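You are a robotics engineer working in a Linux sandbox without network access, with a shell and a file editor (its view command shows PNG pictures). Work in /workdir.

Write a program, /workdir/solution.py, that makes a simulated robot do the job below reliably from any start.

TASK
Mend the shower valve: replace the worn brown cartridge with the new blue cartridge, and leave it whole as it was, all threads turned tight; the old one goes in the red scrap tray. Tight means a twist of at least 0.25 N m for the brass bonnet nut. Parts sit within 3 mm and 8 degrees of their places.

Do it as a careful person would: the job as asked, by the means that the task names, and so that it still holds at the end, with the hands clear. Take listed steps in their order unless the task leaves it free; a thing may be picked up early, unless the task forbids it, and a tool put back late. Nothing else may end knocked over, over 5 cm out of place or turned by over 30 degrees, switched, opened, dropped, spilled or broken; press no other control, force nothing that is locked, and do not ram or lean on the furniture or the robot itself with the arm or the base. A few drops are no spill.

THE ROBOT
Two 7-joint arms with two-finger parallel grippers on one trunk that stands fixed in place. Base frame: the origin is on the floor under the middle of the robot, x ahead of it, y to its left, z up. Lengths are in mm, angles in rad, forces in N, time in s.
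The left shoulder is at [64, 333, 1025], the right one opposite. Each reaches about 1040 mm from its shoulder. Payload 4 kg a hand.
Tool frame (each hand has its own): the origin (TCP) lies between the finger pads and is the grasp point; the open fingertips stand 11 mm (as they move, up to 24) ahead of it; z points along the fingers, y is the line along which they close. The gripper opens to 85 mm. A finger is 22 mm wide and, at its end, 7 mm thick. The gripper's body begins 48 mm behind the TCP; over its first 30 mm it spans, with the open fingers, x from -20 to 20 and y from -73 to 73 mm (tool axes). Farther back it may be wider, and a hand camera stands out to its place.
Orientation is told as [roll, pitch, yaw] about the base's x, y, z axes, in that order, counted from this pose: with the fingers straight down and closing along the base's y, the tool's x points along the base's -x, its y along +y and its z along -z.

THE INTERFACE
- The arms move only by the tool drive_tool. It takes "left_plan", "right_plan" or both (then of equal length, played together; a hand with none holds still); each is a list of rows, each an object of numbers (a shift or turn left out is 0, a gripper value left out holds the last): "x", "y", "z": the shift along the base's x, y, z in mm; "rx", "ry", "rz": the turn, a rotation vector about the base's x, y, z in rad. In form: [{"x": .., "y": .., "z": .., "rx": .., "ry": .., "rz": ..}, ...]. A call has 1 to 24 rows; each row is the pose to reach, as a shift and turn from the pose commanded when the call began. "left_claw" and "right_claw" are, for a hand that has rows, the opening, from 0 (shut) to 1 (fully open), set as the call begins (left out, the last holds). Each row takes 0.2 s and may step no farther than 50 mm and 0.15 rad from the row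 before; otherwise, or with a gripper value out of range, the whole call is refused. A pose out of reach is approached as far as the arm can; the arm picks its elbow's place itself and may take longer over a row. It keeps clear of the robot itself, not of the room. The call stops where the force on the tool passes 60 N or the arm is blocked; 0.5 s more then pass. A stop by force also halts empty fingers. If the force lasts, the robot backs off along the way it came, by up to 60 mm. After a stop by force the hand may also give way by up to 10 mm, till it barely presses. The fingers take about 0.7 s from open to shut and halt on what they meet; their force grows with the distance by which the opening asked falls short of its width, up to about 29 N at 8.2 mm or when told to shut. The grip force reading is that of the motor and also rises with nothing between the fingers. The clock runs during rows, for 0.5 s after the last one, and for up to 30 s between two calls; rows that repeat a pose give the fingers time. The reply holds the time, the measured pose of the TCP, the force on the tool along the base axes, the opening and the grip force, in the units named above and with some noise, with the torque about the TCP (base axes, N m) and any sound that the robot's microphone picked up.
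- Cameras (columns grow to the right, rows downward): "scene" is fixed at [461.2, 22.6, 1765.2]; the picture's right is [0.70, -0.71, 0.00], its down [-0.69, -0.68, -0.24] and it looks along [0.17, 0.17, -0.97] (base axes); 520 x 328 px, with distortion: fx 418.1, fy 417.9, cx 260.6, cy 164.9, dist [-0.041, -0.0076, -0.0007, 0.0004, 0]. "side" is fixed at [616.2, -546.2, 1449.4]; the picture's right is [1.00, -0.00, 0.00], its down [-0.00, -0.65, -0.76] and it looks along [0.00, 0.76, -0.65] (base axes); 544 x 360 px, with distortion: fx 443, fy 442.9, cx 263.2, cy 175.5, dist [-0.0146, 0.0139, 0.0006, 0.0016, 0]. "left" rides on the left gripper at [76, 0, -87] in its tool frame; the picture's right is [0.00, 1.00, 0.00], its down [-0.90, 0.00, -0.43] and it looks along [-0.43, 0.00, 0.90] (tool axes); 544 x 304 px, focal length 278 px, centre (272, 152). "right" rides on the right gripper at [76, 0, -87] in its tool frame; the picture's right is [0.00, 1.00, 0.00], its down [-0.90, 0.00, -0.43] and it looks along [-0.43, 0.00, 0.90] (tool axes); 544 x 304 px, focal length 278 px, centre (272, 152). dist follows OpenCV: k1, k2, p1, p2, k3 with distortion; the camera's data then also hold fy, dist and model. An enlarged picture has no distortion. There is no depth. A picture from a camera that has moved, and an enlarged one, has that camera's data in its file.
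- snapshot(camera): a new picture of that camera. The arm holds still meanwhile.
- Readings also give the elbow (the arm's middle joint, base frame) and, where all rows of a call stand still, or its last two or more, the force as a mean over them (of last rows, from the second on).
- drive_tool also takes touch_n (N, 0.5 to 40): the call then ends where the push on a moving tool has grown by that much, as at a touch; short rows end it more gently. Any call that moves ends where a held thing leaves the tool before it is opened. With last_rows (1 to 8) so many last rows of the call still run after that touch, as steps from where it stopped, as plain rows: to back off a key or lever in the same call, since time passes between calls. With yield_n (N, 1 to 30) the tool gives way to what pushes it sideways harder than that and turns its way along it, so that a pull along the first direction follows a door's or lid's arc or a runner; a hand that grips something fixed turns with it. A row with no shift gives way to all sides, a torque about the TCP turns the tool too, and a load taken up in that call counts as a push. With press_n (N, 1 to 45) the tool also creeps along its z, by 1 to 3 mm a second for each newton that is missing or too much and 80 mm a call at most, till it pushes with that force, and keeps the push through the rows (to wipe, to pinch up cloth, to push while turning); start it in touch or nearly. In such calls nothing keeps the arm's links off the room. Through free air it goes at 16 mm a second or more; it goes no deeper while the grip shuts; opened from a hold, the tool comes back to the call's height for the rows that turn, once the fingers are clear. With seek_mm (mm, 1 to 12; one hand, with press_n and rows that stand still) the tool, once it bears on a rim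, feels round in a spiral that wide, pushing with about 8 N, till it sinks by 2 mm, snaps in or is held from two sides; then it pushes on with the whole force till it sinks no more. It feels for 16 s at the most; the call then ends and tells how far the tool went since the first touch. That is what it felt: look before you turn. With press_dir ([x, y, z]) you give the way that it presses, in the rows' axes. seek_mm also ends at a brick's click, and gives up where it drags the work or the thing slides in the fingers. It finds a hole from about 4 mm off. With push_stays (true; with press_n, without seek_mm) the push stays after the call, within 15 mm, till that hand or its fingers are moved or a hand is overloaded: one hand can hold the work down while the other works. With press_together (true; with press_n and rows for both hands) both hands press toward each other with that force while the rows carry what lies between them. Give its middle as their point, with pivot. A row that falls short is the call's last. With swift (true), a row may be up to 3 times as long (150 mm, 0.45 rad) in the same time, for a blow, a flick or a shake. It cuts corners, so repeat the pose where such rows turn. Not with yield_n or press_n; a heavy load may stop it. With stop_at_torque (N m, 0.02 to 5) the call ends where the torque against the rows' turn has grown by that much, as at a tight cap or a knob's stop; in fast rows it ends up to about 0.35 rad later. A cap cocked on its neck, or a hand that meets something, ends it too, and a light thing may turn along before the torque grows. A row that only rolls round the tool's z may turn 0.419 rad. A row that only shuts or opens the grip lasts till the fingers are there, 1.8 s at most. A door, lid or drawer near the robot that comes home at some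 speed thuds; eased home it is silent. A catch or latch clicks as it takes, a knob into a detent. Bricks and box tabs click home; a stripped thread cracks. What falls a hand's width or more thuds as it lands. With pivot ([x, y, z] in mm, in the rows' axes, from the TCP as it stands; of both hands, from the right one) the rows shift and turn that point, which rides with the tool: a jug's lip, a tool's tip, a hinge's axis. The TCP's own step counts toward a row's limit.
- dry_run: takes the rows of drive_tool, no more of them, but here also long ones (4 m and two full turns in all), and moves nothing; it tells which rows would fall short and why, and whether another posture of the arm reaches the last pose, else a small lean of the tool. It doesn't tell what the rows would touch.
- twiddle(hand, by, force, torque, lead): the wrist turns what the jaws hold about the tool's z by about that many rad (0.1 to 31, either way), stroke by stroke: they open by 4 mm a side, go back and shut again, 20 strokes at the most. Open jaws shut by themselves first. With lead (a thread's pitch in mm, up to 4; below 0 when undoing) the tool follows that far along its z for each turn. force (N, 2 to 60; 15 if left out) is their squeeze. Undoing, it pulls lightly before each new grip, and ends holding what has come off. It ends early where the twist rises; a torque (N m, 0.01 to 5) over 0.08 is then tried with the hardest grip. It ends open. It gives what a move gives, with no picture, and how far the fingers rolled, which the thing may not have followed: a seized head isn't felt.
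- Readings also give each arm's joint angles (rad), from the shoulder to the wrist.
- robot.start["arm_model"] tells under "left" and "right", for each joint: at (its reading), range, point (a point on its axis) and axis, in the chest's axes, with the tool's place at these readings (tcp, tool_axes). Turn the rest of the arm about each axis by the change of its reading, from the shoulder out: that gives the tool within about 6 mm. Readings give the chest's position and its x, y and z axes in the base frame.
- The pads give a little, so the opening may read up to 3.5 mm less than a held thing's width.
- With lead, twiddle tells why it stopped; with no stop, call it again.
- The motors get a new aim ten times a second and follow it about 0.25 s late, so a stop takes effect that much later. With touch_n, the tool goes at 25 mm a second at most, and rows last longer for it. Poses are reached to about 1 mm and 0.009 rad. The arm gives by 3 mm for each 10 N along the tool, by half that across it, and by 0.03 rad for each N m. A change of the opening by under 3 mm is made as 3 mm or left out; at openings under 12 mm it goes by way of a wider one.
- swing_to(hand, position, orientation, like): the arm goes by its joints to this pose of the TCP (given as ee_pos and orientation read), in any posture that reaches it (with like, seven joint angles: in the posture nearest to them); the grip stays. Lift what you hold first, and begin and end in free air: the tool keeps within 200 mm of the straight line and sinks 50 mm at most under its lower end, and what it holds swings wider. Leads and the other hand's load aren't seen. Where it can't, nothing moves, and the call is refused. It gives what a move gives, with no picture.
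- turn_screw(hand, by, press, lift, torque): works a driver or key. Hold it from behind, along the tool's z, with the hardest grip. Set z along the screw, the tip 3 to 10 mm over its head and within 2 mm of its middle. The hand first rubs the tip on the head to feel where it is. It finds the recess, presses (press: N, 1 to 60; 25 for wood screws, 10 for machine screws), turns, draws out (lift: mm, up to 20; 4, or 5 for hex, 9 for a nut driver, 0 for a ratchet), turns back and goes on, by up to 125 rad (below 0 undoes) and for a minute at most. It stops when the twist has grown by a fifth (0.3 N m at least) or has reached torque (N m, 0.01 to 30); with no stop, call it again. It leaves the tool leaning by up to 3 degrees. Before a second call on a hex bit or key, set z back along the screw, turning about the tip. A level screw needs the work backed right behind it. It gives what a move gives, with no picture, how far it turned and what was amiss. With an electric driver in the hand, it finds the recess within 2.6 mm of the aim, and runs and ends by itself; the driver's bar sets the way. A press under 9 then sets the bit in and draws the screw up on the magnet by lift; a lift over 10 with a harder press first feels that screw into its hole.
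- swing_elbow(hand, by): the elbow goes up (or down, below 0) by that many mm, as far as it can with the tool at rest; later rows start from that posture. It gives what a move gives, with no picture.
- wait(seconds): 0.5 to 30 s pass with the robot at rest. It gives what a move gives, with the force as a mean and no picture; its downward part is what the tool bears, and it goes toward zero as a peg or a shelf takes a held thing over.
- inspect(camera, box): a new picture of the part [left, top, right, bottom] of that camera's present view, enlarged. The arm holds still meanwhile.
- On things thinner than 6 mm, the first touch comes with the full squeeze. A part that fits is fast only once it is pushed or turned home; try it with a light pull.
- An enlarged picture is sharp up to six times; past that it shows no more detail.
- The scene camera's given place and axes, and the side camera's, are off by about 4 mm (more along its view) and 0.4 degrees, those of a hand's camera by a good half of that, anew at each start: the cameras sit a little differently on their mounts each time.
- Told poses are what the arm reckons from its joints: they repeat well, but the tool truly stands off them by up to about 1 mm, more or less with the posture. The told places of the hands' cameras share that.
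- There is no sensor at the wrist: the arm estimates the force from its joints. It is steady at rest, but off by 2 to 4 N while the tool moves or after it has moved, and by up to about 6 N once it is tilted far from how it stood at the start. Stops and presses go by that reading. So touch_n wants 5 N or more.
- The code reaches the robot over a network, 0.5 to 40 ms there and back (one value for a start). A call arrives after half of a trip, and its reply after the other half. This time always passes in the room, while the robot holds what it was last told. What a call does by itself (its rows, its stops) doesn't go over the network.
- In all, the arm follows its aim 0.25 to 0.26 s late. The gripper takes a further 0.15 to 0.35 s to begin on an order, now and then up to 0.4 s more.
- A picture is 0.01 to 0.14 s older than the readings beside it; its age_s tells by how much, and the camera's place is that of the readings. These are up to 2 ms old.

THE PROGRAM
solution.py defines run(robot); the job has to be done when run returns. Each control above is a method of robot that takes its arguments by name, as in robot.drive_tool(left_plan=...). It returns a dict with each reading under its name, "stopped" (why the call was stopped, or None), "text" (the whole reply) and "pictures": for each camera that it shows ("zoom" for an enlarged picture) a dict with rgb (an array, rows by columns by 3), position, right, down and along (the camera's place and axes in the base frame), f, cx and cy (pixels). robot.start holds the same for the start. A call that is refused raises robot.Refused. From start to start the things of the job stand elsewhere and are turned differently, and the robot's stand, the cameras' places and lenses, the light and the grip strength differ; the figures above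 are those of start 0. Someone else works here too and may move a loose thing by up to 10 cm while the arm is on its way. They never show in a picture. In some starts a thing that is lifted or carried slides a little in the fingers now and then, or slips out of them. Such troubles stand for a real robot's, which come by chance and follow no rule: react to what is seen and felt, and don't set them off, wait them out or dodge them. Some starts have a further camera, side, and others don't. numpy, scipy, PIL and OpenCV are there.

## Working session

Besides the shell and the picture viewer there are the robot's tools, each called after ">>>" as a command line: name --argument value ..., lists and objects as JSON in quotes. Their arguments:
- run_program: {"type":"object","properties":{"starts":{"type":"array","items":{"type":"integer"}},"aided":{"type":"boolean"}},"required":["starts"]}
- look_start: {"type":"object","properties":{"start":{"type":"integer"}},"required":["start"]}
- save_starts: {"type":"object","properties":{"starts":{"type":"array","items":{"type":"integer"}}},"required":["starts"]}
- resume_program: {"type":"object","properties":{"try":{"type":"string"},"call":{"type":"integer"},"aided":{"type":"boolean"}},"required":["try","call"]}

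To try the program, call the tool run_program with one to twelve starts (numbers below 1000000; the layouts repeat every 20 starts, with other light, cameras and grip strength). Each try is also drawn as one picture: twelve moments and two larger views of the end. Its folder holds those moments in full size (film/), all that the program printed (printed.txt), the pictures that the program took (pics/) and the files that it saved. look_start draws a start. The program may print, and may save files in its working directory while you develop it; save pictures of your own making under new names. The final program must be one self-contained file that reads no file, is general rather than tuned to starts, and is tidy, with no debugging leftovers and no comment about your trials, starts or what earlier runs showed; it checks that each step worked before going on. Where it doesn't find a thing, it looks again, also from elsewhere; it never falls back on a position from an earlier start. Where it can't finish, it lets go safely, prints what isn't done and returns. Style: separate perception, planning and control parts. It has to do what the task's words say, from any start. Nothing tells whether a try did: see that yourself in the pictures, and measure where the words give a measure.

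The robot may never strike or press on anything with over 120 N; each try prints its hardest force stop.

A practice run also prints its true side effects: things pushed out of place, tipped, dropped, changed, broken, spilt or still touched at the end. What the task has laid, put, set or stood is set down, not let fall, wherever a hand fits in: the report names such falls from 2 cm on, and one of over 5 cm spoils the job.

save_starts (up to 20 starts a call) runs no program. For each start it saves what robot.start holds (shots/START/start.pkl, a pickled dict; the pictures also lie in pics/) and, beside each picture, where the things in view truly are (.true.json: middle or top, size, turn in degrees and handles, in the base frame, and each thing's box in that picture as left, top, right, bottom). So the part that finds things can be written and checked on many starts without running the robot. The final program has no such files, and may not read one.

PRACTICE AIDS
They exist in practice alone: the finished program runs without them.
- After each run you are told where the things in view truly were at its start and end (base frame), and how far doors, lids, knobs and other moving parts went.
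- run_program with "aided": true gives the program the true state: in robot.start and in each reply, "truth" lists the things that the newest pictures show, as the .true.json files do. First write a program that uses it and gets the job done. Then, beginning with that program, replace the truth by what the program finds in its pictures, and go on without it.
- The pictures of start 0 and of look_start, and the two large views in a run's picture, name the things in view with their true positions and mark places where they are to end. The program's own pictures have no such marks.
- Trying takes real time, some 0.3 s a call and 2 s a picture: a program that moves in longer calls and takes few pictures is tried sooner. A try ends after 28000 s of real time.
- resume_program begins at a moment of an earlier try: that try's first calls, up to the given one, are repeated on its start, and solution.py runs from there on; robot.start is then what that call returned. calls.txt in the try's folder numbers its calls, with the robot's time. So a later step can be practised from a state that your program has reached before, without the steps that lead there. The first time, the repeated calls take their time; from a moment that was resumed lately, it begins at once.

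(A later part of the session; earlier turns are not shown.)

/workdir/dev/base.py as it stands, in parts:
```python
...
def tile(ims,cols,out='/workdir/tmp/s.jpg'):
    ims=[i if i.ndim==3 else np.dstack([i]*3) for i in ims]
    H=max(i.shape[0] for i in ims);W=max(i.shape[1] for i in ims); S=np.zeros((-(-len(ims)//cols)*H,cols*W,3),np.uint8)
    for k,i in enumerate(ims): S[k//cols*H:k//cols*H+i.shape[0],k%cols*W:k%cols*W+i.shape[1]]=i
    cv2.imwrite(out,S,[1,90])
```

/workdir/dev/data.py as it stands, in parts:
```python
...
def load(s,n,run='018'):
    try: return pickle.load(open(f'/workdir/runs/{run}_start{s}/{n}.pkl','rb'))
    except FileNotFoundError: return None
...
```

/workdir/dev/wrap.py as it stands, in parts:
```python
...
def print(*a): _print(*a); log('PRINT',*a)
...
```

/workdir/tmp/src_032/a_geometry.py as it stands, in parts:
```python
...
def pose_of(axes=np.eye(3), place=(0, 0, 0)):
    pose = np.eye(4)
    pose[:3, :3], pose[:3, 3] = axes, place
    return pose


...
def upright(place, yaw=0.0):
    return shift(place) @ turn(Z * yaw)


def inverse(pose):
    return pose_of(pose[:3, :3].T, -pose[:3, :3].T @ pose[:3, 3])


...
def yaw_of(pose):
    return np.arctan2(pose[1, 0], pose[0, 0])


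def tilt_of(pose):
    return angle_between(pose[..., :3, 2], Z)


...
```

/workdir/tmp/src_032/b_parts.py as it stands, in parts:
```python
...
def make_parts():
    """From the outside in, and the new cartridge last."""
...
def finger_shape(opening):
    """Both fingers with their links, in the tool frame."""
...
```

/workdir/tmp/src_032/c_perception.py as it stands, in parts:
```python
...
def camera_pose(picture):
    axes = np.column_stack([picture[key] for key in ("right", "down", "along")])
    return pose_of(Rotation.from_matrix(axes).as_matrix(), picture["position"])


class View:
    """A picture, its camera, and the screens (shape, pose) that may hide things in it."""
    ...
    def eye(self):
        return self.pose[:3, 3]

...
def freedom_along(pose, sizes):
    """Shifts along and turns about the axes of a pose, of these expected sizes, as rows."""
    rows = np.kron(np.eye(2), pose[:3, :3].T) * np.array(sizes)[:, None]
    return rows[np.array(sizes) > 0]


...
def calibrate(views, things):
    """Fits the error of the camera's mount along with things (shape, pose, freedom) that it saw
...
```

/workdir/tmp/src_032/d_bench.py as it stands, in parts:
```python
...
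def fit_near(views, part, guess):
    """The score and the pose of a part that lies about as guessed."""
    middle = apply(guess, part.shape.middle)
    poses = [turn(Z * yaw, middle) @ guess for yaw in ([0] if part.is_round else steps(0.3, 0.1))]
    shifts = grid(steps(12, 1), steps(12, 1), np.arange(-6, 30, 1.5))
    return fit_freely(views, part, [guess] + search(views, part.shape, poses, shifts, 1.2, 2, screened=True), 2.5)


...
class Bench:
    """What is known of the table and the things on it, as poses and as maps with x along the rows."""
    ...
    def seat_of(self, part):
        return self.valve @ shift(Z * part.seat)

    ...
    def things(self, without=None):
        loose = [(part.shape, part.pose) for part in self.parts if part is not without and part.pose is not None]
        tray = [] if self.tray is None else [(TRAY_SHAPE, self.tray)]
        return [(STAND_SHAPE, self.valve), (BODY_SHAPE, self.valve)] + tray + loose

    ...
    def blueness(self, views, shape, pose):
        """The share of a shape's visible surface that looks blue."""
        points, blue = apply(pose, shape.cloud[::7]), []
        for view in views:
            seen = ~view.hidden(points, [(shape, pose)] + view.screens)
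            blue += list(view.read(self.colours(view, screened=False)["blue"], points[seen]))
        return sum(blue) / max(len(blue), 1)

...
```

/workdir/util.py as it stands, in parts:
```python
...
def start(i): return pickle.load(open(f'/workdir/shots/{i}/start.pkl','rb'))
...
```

```bash
cd /workdir && cat src/c_perception.py
```

```text
from b_parts import *  # dev
# ======================================================================================
# Perception: pictures, and fitting the edges of a shape to them
# ======================================================================================

RAY_STEPS = np.r_[np.arange(1.0, 12), np.arange(12, 130, 3.0)]


def camera_pose(picture):
    axes = np.column_stack([picture[key] for key in ("right", "down", "along")])
    return pose_of(Rotation.from_matrix(axes).as_matrix(), picture["position"])


class View:
    """A picture, its camera, and the screens (shape, pose) that may hide things in it."""

    def __init__(self, picture, mount_error=np.eye(4), screens=()):
        self.told = camera_pose(picture)
        self.pose = self.told @ mount_error
        self.focus, self.centre = picture["f"], np.array([picture["cx"], picture["cy"]])
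        self.screens = list(screens)
        self.rgb = np.asarray(picture["rgb"], np.float32)
        self.size = np.array(self.rgb.shape[1::-1])
        self.tone = np.log(self.rgb + 0.2 * self.rgb.mean())
        self._fields, self._tones = {}, {}

    @property
    def eye(self):
        return self.pose[:3, 3]

    def project(self, points, pose=None):
        local = apply(inverse(self.pose if pose is None else pose), points)
        return self.centre + self.focus * local[..., :2] / np.maximum(local[..., 2:], 1.0)

    def point_at(self, pixel, height):
        """The point at this height that a pixel shows."""
        ray = self.pose[:3, :3] @ np.r_[(pixel - self.centre) / self.focus, 1]
        return self.eye + ray * (height - self.eye[2]) / ray[2]

    def holds(self, pixels, border=2):
        return np.all((pixels >= border) & (pixels < self.size - 1 - border), -1)

    def read(self, image, points):
        """What an image of this view, at any scale, holds where the points show; 0 beyond it."""
        pixels = self.project(points)
        cells = (np.clip(pixels, 0, self.size - 1) + 0.5) * image.shape[1::-1] / self.size
        return image[cells[..., 1].astype(int), cells[..., 0].astype(int)] * self.holds(pixels, 0)

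    def scale_at(self, point):
        """Pixels per mm."""
        return self.focus / max((point - self.eye) @ self.pose[:3, 2], 30.0)

    def silhouette(self, things, grow=0):
        mask = np.zeros(self.size[::-1], np.uint8)
        for shape, pose in things:
            for piece in shape.pieces:
                cv2.fillConvexPoly(mask, cv2.convexHull(np.round(self.project(apply(pose, piece))).astype(np.int32)), 1)
        return cv2.dilate(mask, np.ones((2 * grow + 1,) * 2, np.uint8)) > 0

    def hidden(self, points, screens):
        rays = points[:, None] + unit(self.eye - points)[:, None] * RAY_STEPS[:, None]
        hidden = np.zeros(len(points), bool)
        for shape, pose in screens:
            local = apply(inverse(pose), rays[~hidden])
            if np.any(np.linalg.norm(local[:, ::4] - shape.middle, axis=-1) < shape.radius + 6):
                hidden[~hidden] = shape.distance(local).min(1) < -0.4
        return hidden

    def outline(self, shape, pose, screened=True, every=1):
        """The visible edge points of a shape, in its own frame, with their normals in the picture."""
        points, tangents = (part[::every] for part in shape.edges(apply(inverse(pose), self.eye)))
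        pixels = self.project(apply(pose, points))
        along = self.project(apply(pose, points + 0.1 * tangents)) - pixels
        seen = self.holds(pixels) | (not screened)
        seen[seen] = ~self.hidden(apply(pose, points[seen]), [(shape, pose)] + (self.screens if screened else []))
        return points[seen], unit(along[seen])[:, ::-1] * [1, -1]

    def field(self, blur):
        """How clear an edge is at each place, as a complex number at twice its normal's angle.
        The more it is blurred, the smaller the image."""
        blur = 2 ** (round(2 * np.log2(max(blur, 0.7))) / 2)
        if blur not in self._fields:
            tone = cv2.GaussianBlur(self.tone, (0, 0), max(0.4 * blur, 0.6))
            gx, gy = cv2.Sobel(tone, -1, 1, 0), cv2.Sobel(tone, -1, 0, 1)
            tensor = np.dstack([term.sum(2) for term in (gx * gx - gy * gy, 2 * gx * gy, gx * gx + gy * gy)])
            tensor = cv2.GaussianBlur(tensor, (0, 0), 0.7 * blur)
            field = tensor[..., :2] / (tensor[..., 2:] + 4 * np.median(tensor[..., 2]) + 1e-6)
            field = cv2.resize(field, tuple(int(n / max(0.6 * blur, 1)) for n in self.size))
            self._fields[blur] = field[..., 0] + 1j * field[..., 1]
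        return self._fields[blur]

    def agreement(self, shape, pose, blur):
        """For each visible edge point of a shape, from -1 to 1: how well the picture shows it."""
        points, normals = self.outline(shape, pose)
        field = self.field(blur * self.scale_at(apply(pose, shape.middle)))
        return (self.read(field, apply(pose, points)) * (normals @ [1, -1j]) ** 2).real

    def response(self, shape, pose, shifts, blur, screened):
        """The sum of the agreements, roughly, for each shift of the shape; and their number."""
        points, normals = self.outline(shape, pose, screened, every=max(1, round(blur)))
        middle = apply(pose, shape.middle)
        field = self.field(blur * self.scale_at(middle))
        cells = (self.project(apply(pose, points)) - self.project(middle)) * field.shape[1] / self.size[0]
        half = int(min(np.abs(cells).max(initial=0), max(field.shape))) + 1
        columns, rows = np.clip(np.round(cells).astype(int) + half, 0, 2 * half).T
        stamp = np.zeros((2 * half + 1,) * 2, np.complex64)
        np.add.at(stamp, (rows, columns), (normals @ [1, 1j]) ** 2)
        sums = sum(cv2.filter2D(part(field).copy(), -1, part(stamp).copy(), borderType=cv2.BORDER_CONSTANT)
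                   for part in (np.real, np.imag))
        return self.read(sums, middle + shifts), len(points)

    def nearest_edges(self, pixels, normals, reach):
        """The edge that best suits each pixel within reach along its normal, and how clear it is."""
        step = max(round(reach / 10, 1), 0.4)
        offsets = np.arange(-12, 13) * step
        if step not in self._tones:
            self._tones[step] = cv2.GaussianBlur(self.tone, (0, 0), max(step, 0.7))
        lines = pixels[:, None] + offsets[:, None] * normals[:, None]
        aside = (normals[:, ::-1] * [1, -1])[:, None] * max(2 * step, 1.5)
        profile = sum(cv2.remap(self._tones[step], (lines + side * aside).astype(np.float32), None, cv2.INTER_LINEAR,
                                borderMode=cv2.BORDER_REPLICATE) for side in (-1, 0, 1))
        slope = np.linalg.norm(profile[:, 2:] - profile[:, :-2], axis=2)
        before, here, after = slope[:, :-2], slope[:, 1:-1], slope[:, 2:]
        clarity = here ** 2 / (here ** 2 + 4 * np.median(here) ** 2 + 1e-9)
        merit = clarity * np.exp(-2 * (offsets[2:-2] / reach) ** 2) * ((here >= before) & (here > after))
        best = np.arange(len(pixels)), merit.argmax(1)
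        offset = 0.5 * (before - after)[best] / np.minimum((before - 2 * here + after)[best], -1e-9)
        found = offsets[2:-2][best[1]] + step * np.clip(offset, -0.5, 0.5)
        return pixels + found[:, None] * normals, clarity[best] * (merit[best] > 0)


def motion(amounts, about=np.zeros(3)):
    """A shift (three amounts) and a turn about a point (three more)."""
    return shift(amounts[:3]) @ turn(amounts[3:], about)


def freedom_along(pose, sizes):
    """Shifts along and turns about the axes of a pose, of these expected sizes, as rows."""
    rows = np.kron(np.eye(2), pose[:3, :3].T) * np.array(sizes)[:, None]
    return rows[np.array(sizes) > 0]


def match_edges(view, shape, pose, reach):
    """Pairs the shape's edges with the picture's. Gives a function of the shape's and the camera's
    pose that tells the misses in mm, and the pairs' weights."""
    points, normals = view.outline(shape, pose)
    if len(points) < 8:
        return (lambda *poses: np.zeros(0)), np.zeros(0)
    scale = view.scale_at(apply(pose, shape.middle))
    targets, weights = view.nearest_edges(view.project(apply(pose, points)), normals, max(reach * scale, 1.5))

    def misses(shape_pose, eye_pose=None):
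        return ((view.project(apply(shape_pose, points), eye_pose) - targets) * normals).sum(1) / scale
    return misses, weights


def robust_solve(misses, weights, amounts, spread):
    """Gauss-Newton with Cauchy weights. The amounts are in units of their expected size."""
    miss, ones = misses(amounts), np.eye(len(amounts))
    slopes = np.stack([misses(amounts + 1e-3 * axis) - miss for axis in ones], 1) / 1e-3
    for _ in range(4):
        weighted = slopes.T * weights / (spread ** 2 + miss ** 2) / 8
        step = np.linalg.solve(weighted @ slopes + ones, weighted @ miss + amounts)
        amounts, miss = amounts - step, miss - slopes @ step
    return amounts


def refine(views, shape, pose, freedom, reach=2.0):
    """The pose that best fits the pictures. Each row of freedom is a motion that it may make."""
    middle, amounts = apply(pose, shape.middle), np.zeros(len(freedom))

    def moved(by):
        return motion(by @ freedom, middle) @ pose

    for within in np.geomspace(reach, 0.6, 5):
        parts, weights = zip(*(match_edges(view, shape, moved(amounts), within) for view in views))
        amounts = robust_solve(lambda by: np.concatenate([part(moved(by)) for part in parts]),
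                               np.concatenate(weights), amounts, within / 3)
    return moved(amounts)


def rate(views, shape, pose, blur=0.4):
    """The mean agreement of the shape's visible edges with the pictures."""
    agreements = np.concatenate([view.agreement(shape, pose, blur) for view in views])
    return agreements.sum() / max(len(agreements), 0.2 * len(shape.points))


def search(views, shape, poses, shifts, blur, keep, screened=False):
    """Tries each pose at each shift and gives the most promising ones that differ."""
    found = []
    for pose in poses:
        sums, counts = zip(*(view.response(shape, pose, shifts, blur, screened) for view in views))
        scores = sum(sums) / (sum(counts) + 10)
        found.append((scores.max(), shift(shifts[scores.argmax()]) @ pose))
    kept, probes = [], shape.middle + shape.radius * np.eye(3)
    for _, pose in sorted(found, key=lambda entry: -entry[0]):
        if all(np.abs(apply(pose, probes) - apply(other, probes)).max() > blur for other in kept):
            kept.append(pose)
        if len(kept) == keep:
            break
    return kept


def best_fit(views, shape, poses, freedom, reach=2.0):
    """Refines each pose and gives the best score with its pose."""
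    fits = [refine(views, shape, pose, freedom, reach) for pose in poses]
    return max(((rate(views, shape, fit), fit) for fit in fits), key=lambda entry: entry[0])


def calibrate(views, things):
    """Fits the error of the camera's mount along with things (shape, pose, freedom) that it saw
    from several sides. Gives that error and the things' poses."""
    sizes = np.array([3, 3, 3, 0.005, 0.005, 0.005])
    bounds = np.cumsum([6] + [len(freedom) for _, _, freedom in things])
    screens = [view.screens for view in views]

    def unpack(by):
        own, *others = np.split(by, bounds[:-1])
        return motion(own * sizes), [motion(amounts @ freedom, apply(pose, shape.middle)) @ pose
                                     for amounts, (shape, pose, freedom) in zip(others, things)]

    def misses(by):
        error, poses = unpack(by)
        return np.concatenate([part(poses[index], view.told @ error) for view, index, part, _ in pairs])

    amounts = np.zeros(bounds[-1])
    for reach in np.geomspace(9, 0.6, 12):
        error, poses = unpack(amounts)
        pairs = []
        for view, own_screens in zip(views, screens):
            view.pose = view.told @ error
            for index, (shape, _, _) in enumerate(things):
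                others = [(other[0], pose) for other, pose in zip(things, poses) if other[0] is not shape]
                view.screens = own_screens + others
                pairs.append((view, index, *match_edges(view, shape, poses[index], reach)))
        amounts = robust_solve(misses, np.concatenate([pair[3] for pair in pairs]), amounts, reach / 3)
    return unpack(amounts)
```

```bash
cd /workdir/dev && cat ../runs/032_start60/pics/316_zoom.json | head -40; cat > offl.py <<'E'
from base import *
from g_job import *
import json
from PIL import Image
def pic(run,n):
    f=glob.glob(f'/workdir/runs/{run}/pics/{n:03d}_*.png')[0]; j=json.load(open(f[:-3]+'json'))
    j=dict(j); j['rgb']=np.array(Image.open(f).convert('RGB')); return j
E
python3 -c "
from offl import *
p=pic('032_start60',316); print({k:v for k,v in p.items() if k!='rgb'})
ims=[cv2.resize(((pic('032_start60',n)['rgb'][:,:,::-1]/255.)**.7*255).astype(np.uint8),None,fx=1,fy=1) for n in (316,319,424,427)]
print([i.shape for i in ims]); tile(ims,2)"
```

```text
{"position": [642.5, 81.5, 996.0], "right": [-1.0, -0.0018, -0.0001], "down": [-0.0017, 0.9035, 0.4287], "along": [-0.0007, 0.4287, -0.9035], "f": 742.3, "cx": 276.0, "cy": 149.3, "age_s": 0.033}{'position': [642.5, 81.5, 996.0], 'right': [-1.0, -0.0018, -0.0001], 'down': [-0.0017, 0.9035, 0.4287], 'along': [-0.0007, 0.4287, -0.9035], 'f': 742.3, 'cx': 276.0, 'cy': 149.3, 'age_s': 0.033}
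[(304, 544, 3), (304, 544, 3), (304, 544, 3), (304, 544, 3)]
```

View /workdir/tmp/s.jpg

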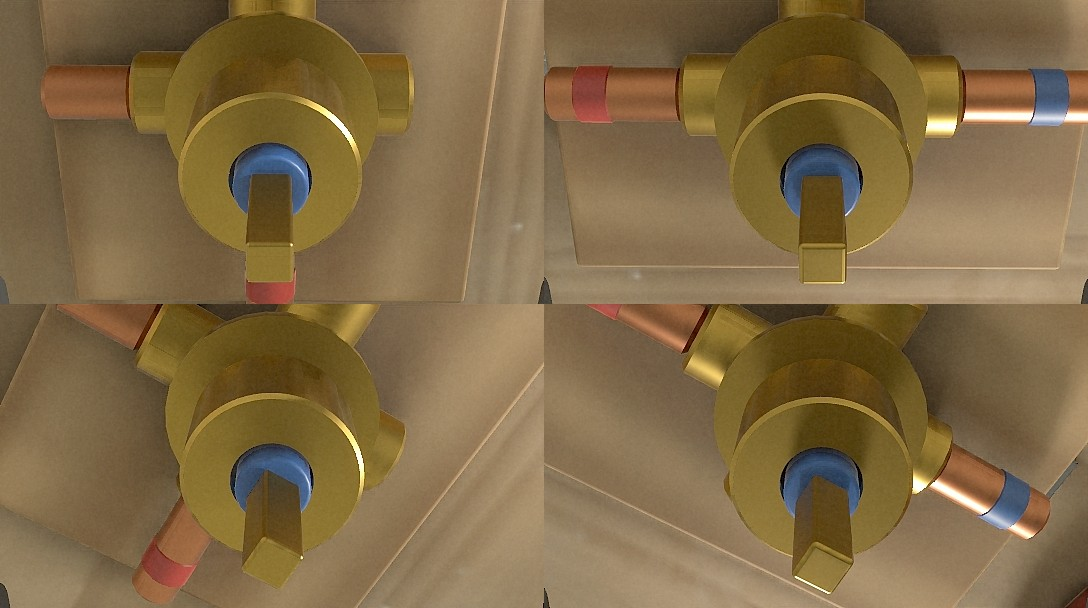

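```bash
cd /workdir/dev && cat > t_60.py <<'E'
from offl import *
run='032_start60'
first=pickle.load(open('/workdir/shots/0/start.pkl','rb'))
class A: pass
rd=pose_of(Rotation.from_euler('xyz',first['left_orientation']).as_matrix()@np.diag([-1,1,-1]),first['left_ee_pos'])
mount=inverse(rd)@camera_pose(first['pictures']['left'])
def V(n,err=np.eye(4),screens=(),op=85):
    v=View(pic(run,n),err,screens); v.screens.append((finger_shape(op+1),v.told@inverse(mount))); return v
parts=make_parts(); handle,plate,sleeve,nut,old,new=parts
b=Bench(upright([645,160,810],np.pi),parts)
views=[V(n) for n in (20,23,27,31,34)]
sizes = [(5, 5, 5, 0.01, 0.01, 0.05), (5, 5, 5, 0, 0, 0), (5, 5, 5, 0, 0, 0)]
err,poses=calibrate(views,[(p.shape,b.seat_of(p),freedom_along(np.eye(4),s)) for p,s in zip(parts[:3],sizes)])
fl=(poses[1][:3,3]-plate.seat*Z+poses[2][:3,3]-sleeve.seat*Z)/2
b.valve=upright(fl,yaw_of(poses[0])); print(fl,err[:3,3])
new.pose=b.seat_of(new)
for pr in ((316,319),(424,427)):
    vs=[V(n,err,b.things(nut)) for n in pr]
    s,p=fit_near(vs,nut,b.seat_of(nut)); m=inverse(b.seat_of(nut))@p
    print(pr,s,m[:3,3],tilt_of(m),b.blueness(vs,nut.shape,p))
E
python3 t_60.py
```

```text
[642.04 158.91 810.91] [ 0.73  0.1  -1.31]
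(316, 319) 0.7243559731642312 [-0.69  0.57  2.15] 0.004709074970675998 0.007462686567164179
(424, 427) 0.7375891734119864 [-0.71  0.15  0.96] 0.011094510114726928 0.007751937984496124
```

```bash
cd /workdir/dev && cat > t_60b.py <<'E'
from offl import *
from multiprocessing import Pool
first=pickle.load(open('/workdir/shots/0/start.pkl','rb'))
rd=pose_of(Rotation.from_euler('xyz',first['left_orientation']).as_matrix()@np.diag([-1,1,-1]),first['left_ee_pos'])
mount=inverse(rd)@camera_pose(first['pictures']['left'])
TR={52:(495,110),53:(545,110),54:(645,160),55:(645,110),56:(595,110),57:(595,110),58:(645,110),59:(545,110),60:(645,160),61:(545,110),62:(645,160),63:(545,110)}
def one(s):
    run=f'032_start{s}'
    def V(n,err=np.eye(4),screens=(),op=85):
        v=View(pic(run,n),err,screens); v.screens.append((finger_shape(op+1),v.told@inverse(mount))); return v
    names=sorted(os.path.basename(f) for f in glob.glob(f'/workdir/runs/{run}/pics/*.png'))[4:]
    nums=[int(n[:3]) for n in names]
    calls=[l.split() for l in open(f'/workdir/runs/{run}/calls.txt')]
    pc=[int(c[0]) for c in calls if c[-1] in('inspect','snapshot')]
    assert len(pc)==len(nums),(len(pc),len(nums))
    tw=[(int(c[0]),float(c[1])-float(calls[i-1][1])) for i,c in enumerate(calls) if c[-1]=='twiddle']
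    parts=make_parts(); handle,plate,sleeve,nut,old,new=parts
    b=Bench(upright([*TR[s],810],np.pi),parts)
    views=[V(n) for n in nums[5:10]]
    sizes = [(5, 5, 5, 0.01, 0.01, 0.05), (5, 5, 5, 0, 0, 0), (5, 5, 5, 0, 0, 0)]
    err,poses=calibrate(views,[(p.shape,b.seat_of(p),freedom_along(np.eye(4),z)) for p,z in zip(parts[:3],sizes)])
    fl=(poses[1][:3,3]-plate.seat*Z+poses[2][:3,3]-sleeve.seat*Z)/2
    b.valve=upright(fl,yaw_of(poses[0])); out=f'{s} flange {fl-np.r_[TR[s],810]} err {err[:3,3]} tw {[round(t) for _,t in tw]}'
    ends=[c for i,(c,_) in enumerate(tw) if i+1==len(tw) or tw[i+1][0]>c+3]
    # the nut as it was found
    k=max(i for i in range(len(nums)-1) if nums[i+1]-nums[i]>40 and pc[i]<ends[0]-40)
    old.pose=b.seat_of(old)
    vs=[V(n,err,b.things(nut)) for n in nums[k:k+1]]
    sc,p=fit_near(vs,nut,b.seat_of(nut)); out+=f' | before {sc:.2f} {(inverse(b.seat_of(nut))@p)[:3,3]}'
    for e in ends:
        k=next(i for i,c in enumerate(pc) if c>e)
        vs=[V(n,err,b.things(nut)) for n in nums[k:k+2]]
        sc,p=fit_near(vs,nut,b.seat_of(nut)); out+=f' | after {sc:.2f} {(inverse(b.seat_of(nut))@p)[:3,3]}'
    return out
import os
with Pool(4) as P:
    for o in P.map(one,TR): print(o)
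E
python3 t_60b.py
```

```text
52 flange [ 0.21  0.91 -0.34] err [-2.09  0.49 -4.61] tw [37, 36, 36, 16] | before 0.73 [-0.39  0.07  0.62] | after 0.65 [0.27 0.27 0.17]
53 flange [-0.45 -1.43 -0.21] err [ 0.15 -0.66 -6.17] tw [37, 37, 36, 16] | before 0.83 [-0.57 -0.1   0.48] | after 0.80 [-0.1  -0.23 -0.32]
54 flange [-1.36 -0.61 -0.98] err [-1.35  1.68  0.81] tw [36, 37, 37, 16] | before 0.75 [-0.75  0.01  0.94] | after 0.66 [-1.07 -0.12  2.2 ]
55 flange [0.15 0.88 0.34] err [-0.49 -1.05  1.32] tw [37, 37, 36, 16] | before 0.63 [-0.68  0.1   0.67] | after 0.60 [ 0.06  0.21 -0.14]
56 flange [ 0.16  0.7  -0.18] err [-0.13  0.4  -2.56] tw [36, 36, 36, 29] | before 0.68 [-0.5  -0.13  0.83] | after 0.66 [-0.25 -0.09  0.53]
57 flange [-0.26  1.69  2.14] err [-2.25  0.46  0.19] tw [37, 37, 36, 37, 31] | before 0.65 [-0.69 -0.35  0.61] | after 0.64 [-0.74 -0.08  1.2 ]
58 flange [-0.68  0.06 -0.93] err [ 1.68 -1.12 -0.63] tw [37, 36, 36, 31] | before 0.77 [-0.24 -0.23  0.69] | after 0.75 [-0.07  0.12  0.54]
59 flange [ 0.8  -0.32 -0.58] err [-0.41  0.4  -0.07] tw [37, 36, 37, 27] | before 0.82 [-0.8   0.1   1.13] | after 0.76 [-0.18  0.12 -0.25]
60 flange [-2.96 -1.09  0.91] err [ 0.73  0.1  -1.31] tw [36, 37, 36, 16, 37, 36, 37, 36, 32] | before 0.77 [-0.62  0.54  0.96] | after 0.72 [-0.69  0.57  2.15] | after 0.74 [-0.71  0.15  0.96]
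61 flange [-0.99 -0.26 -0.06] err [ 1.37  3.26 -1.39] tw [36, 37, 37, 16] | before 0.77 [-0.72  0.1   0.78] | after 0.74 [-0.27 -0.04 -0.14]
62 flange [-1.01 -0.31 -0.15] err [ 1.72  2.59 -0.62] tw [37, 36, 36, 37, 21] | before 0.77 [-0.7   0.14  1.56] | after 0.63 [-0.22  0.01 -0.18]
63 flange [-0.02  2.27  0.09] err [-0.33  0.97 -1.27] tw [37, 37, 37, 15] | before 0.80 [-0.64  0.19  0.9 ] | after 0.78 [-0.27 -0.05 -0.  ]
```

```bash
cd /workdir && cat dev/drop.py dev/wrap.py | head -120; python3 dev/story.py '031_start30' | tail -60 | cut -c1-200
```

```text
# ---- development: let parts fall on purpose, to practise the recovery
_D=dict(rng=None,armed=False,count={})
_carry,_fly=Fitter.carry,Arm.fly
def _carry2(self,part,target):
    if _D['rng'] is None: _D['rng']=np.random.default_rng(int(abs(self.arm.robot.start['left_ee_pos'][0]*1000+self.arm.robot.start['pictures']['left']['rgb'].sum())))
    key=(part.name,self.is_tight,self.bench.parts[5].pose is not None or part.name.startswith('new')); key=(key[0],key[2])
    if key not in _D['count']:
        _D['count'][key]=1; _D['armed']=_D['rng'].random()<.6 and self.grip.width
    return _carry(self,part,target)
def _fly2(self,poses,pace=40,**o):
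    if not _D['armed']: return _fly(self,poses,pace,**o)
    w,_D['armed']=_D['armed'],False; rng=_D['rng']
    path=[self.pose]
    for p in poses:
        n=int(np.linalg.norm((p-path[-1])[:3,3])/pace)+1; a=path[-1]; path+=[between(a,p,(i+1)/n) for i in range(n)]
    k=rng.integers(1,len(path)-1); self.follow(path[1:k+1],pace)
    rest=path[k+1:k+4]
    if rng.random()<.3:
        R=turn(unit(np.r_[rng.normal(size=2),0])*.35)[:3,:3]; up=shift(20*Z)
        self.follow([up@path[k],up@pose_of(R@path[k][:3,:3],path[k][:3,3])]); rest=[up@pose_of(R@p[:3,:3],p[:3,3]) for p in rest]
    log('  = DROP at',r1(self.pose[:3,3],0),k,len(path))
    self.follow(rest,pace,opening=min(w+20,85)); self.nudge(25*Z,pace=20); self.set_opening(0)
    raise Slip('dropped')
Fitter.carry,Arm.fly=_carry2,_fly2
# ---- development wrapper: logging only
import pickle, time, traceback, os
_LOG=open('log.txt','a'); _S=dict(n=0,pic=0,depth=0,truth={},clock=0)
def log(*a):
    _LOG.write(' '.join(map(str,a))+'\n'); _LOG.flush()
_print=print
def print(*a): _print(*a); log('PRINT',*a)
def r1(a,n=1): return '['+' '.join(f'{x:.{n}f}' for x in np.ravel(a))+']'
_NAMES={'handle':'lever','trim plate':'round','sleeve':'chrome','bonnet nut':'brass','old cartridge':'worn','new cartridge':'new blue'}
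def _tr(part):
    for n,t in _S['truth'].items():
        if n.startswith(_NAMES[part.name]): return t
def _cmp(part,pose):
    t=_tr(part)
    if pose is None: return 'None'
    s=f'{r1(pose[:3,3])} yaw {np.degrees(yaw_of(pose)):.1f} tilt {np.degrees(tilt_of(pose)):.1f}'
    if t: s+=f" | err {r1(apply(pose,part.shape.middle)-t['centre'])} yaw {np.degrees(wrap(yaw_of(pose)-np.radians(t['yaw']-90))):.0f} T.tilt {t['tilt']}"
    return s
class Spy:
    def __init__(s,r): s.r=r; s.start=r.start; s.Refused=r.Refused
    def __getattr__(s,name):
        def f(**k):
            res=getattr(s.r,name)(**k); _S['n']+=1
            t=res.get('truth')
            if t: _S['truth'].update({x['name']:x for x in (t if isinstance(t,list) else t.get('things',[])) if 'centre' in x})
            if 'left_ee_pos' in res:
                _S['clock']=res['clock']; o={a:b for a,b in k.items() if not a.endswith('plan') and a not in('hand','like','position','orientation')}
                pl=k.get('left_plan'); last=r1([pl[-1].get(c,0) for c in('x','y','z')])+f'x{len(pl)}' if pl else name
                log(f"      c{_S['n']} t{res['clock']:.0f}",last,' '.join(f'{a.replace("left_","")}={b:.2g}' if isinstance(b,float) else f'{a}={b}' for a,b in o.items()),'->',r1(res['left_ee_pos']),r1(res['left_orientation'],2),'F',r1(res['left_force'],0),'T',res['left_ft_torque'][2],'w',res['left_grip_width'],res['left_grip_force'],'q',r1(res['left_joint angles']),(res['stopped'] or '')[:150],
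                    *[l[:200] for l in res['text'].split('\n') if any(w in l.lower() for w in('sound','heard','short of','fell short','rolled'))])
            return res
        return f
def _wrap(owner,name,after):
    g=getattr(owner,name) if owner else globals()[name]
    def f(*a,**k):
        t=time.process_time(); res=g(*a,**k); after(res,time.process_time()-t,*a,**k); return res
    setattr(owner,name,f) if owner else globals().__setitem__(name,f)
def _enter(owner,name):
    g=getattr(owner,name)
    def f(self,*a,**k):
        log(f"> {name} c{_S['n']} t{_S['clock']:.0f}",*[x.name for x in a if isinstance(x,Part)]); return g(self,*a,**k)
    setattr(owner,name,f)
def _saw(v,dt,cam,pic,screens):
    _S['pic']+=1; v.tag=_S['pic']
    d={k:x for k,x in pic.items() if k!='rgb'}; d.update(jpg=cv2.imencode('.png',np.ascontiguousarray(pic['rgb'][:,:,::-1]))[1],error=cam.error,tool=cam.tool_of(v),opening=cam.arm.opening,truth=list(_S['truth'].values()),screens=[([n for n,x in globals().items() if x is s][0],p) for s,p in v.screens[:-1]])
    pickle.dump(d,open(f'v{v.tag:03d}.pkl','wb'))
_wrap(Camera,'view_of',_saw)
def _fit(name):
    def after(res,dt,views,part,*a):
        vs=views if isinstance(views,list) else [views]; pose=a[0]@res[1] if name=='fit_held' else res[1]
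        pickle.dump((name,[v.tag for v in vs],part.name,a,part.pose,pose),open(f'f{vs[-1].tag:03d}{name[3:]}.pkl','wb'))
        log(f'  = {name} {part.name} v{[v.tag for v in vs]} s{res[0]:.2f}',_cmp(part,pose),*(['| held',r1(res[1][:3,3]),'d',r1((res[1]-a[1])[:3,3]),r1(np.degrees(turn_between(a[1],res[1]))),*(['Td',r1(apply(inverse(a[0]),_tr(part)['centre'])-apply(a[1],part.shape.middle))] if _tr(part) else [])] if name=='fit_held' else []),f'{dt:.1f}s')
    _wrap(None,name,after)
for _n in('fit_near','fit_slid','fit_held','fit_lying','fit_tumbled'): _fit(_n)
_wrap(None,'locate_valve',lambda res,dt,*a:log('  = valve',round(res[0],2),r1(res[1])))
_wrap(None,'calibrate',lambda res,dt,vs,th:log('  = calib',r1(res[0][:3,3]),r1(np.degrees(turn_between(np.eye(4),res[0])),2),*[r1(p[:3,3])+f'{rate(vs,t[0],p):.2f}' for p,t in zip(res[1],th)],f'{np.degrees(yaw_of(res[1][0])):.1f}'))
_wrap(Bench,'find_tray',lambda res,dt,b,vs:log('    tray',res,b.tray is not None and r1(b.tray[:2,3],0),[v.tag for v in vs]))
_wrap(Bench,'leads',lambda res,dt,*a:log('  = leads',*[r1(x,0) for x in res]))
def _g(g): return 'None' if g is None else f'w{g.width} z{r1(g.pose[:3,2],2)} y{r1(g.pose[:3,1],2)} at{r1(g.pose[:3,3],0)} cost{g.cost:.1f}'
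_wrap(Planner,'grip_for',lambda res,dt,*a:log('  = grip',_g(res),f'{dt:.1f}s'))
_wrap(Planner,'detour_for',lambda res,dt,*a:log('  = detour',_g(res and res[0]),f'{dt:.1f}s'))
_wrap(Planner,'placing',lambda res,dt,*a:log('  = placing',res is not None and (r1(res[:3,3],0),round(np.degrees(yaw_of(res))),round(np.degrees(tilt_of(res))))))
_wrap(Fitter,'line_up',lambda res,dt,f,part,target:log('  = lined',r1(f.foot()-target[:3,3],2),f'tilt {np.degrees(tilt_of(f.arm.pose@f.held)):.1f}'))
_wrap(Fitter,'slide_home',lambda res,dt,f,part,home:log('  = home',res,f'{f.foot()[2]-home:.1f}',r1(f.arm.read('force'),0)))
for _n in('move','free_hand','drag','put_aside','unscrew','tighten','insert','set_down','carry','lift'): _enter(Fitter,_n)
_enter(Lookout,'find')
_run=run
def run(robot):
    try: _run(Spy(robot))
    except Exception: log(traceback.format_exc()); _print('CRASH',traceback.format_exc()[-300:])
    log('END',_S['n'],_S['clock'])
## 031_start30
handle c43: DROP[526 183 913] N21(.08 t20 ERR105 T90) L25(.66 t88) N27(.66 t89) detour !the hand did not get through (it fell short). N34(.19 t3 ERR6 T90) L38(.75 t89) N40(.62 t90) detour N46(.38 t0 E
trim plate c182: DROP[613 280 828] N68(.91 t0)
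sleeve c207: DROP[478 266 796] N76(.74 t0)
bonnet nut c231: DROP[543 109 941] N84(.10 t20 ERR337 T90) L88(.46 t88 ERR344 T90) T88(.28 t161 ERR348 T90) L90(.57 t93 ERR327 T90) N92(.19 t95 ERR314 T90) T90(.37 t161 ERR336 T90) L94(.48 t94 ERR367 
new cartridge c424: DROP[461 104 905] N132(.01 t21 ERR117 T90) L136(.63 t91 ERR4 T90) N138(.65 t90) detourNone drag N140(.62 t90) detourNone drag N144(.68 t90) detour N151(.63 t89) detour N158(.68 t89
PRINT Stopped: the new cartridge could not be brought to its place. Not done: fit the new cartridge; fit the b
END 637 1236.0
```

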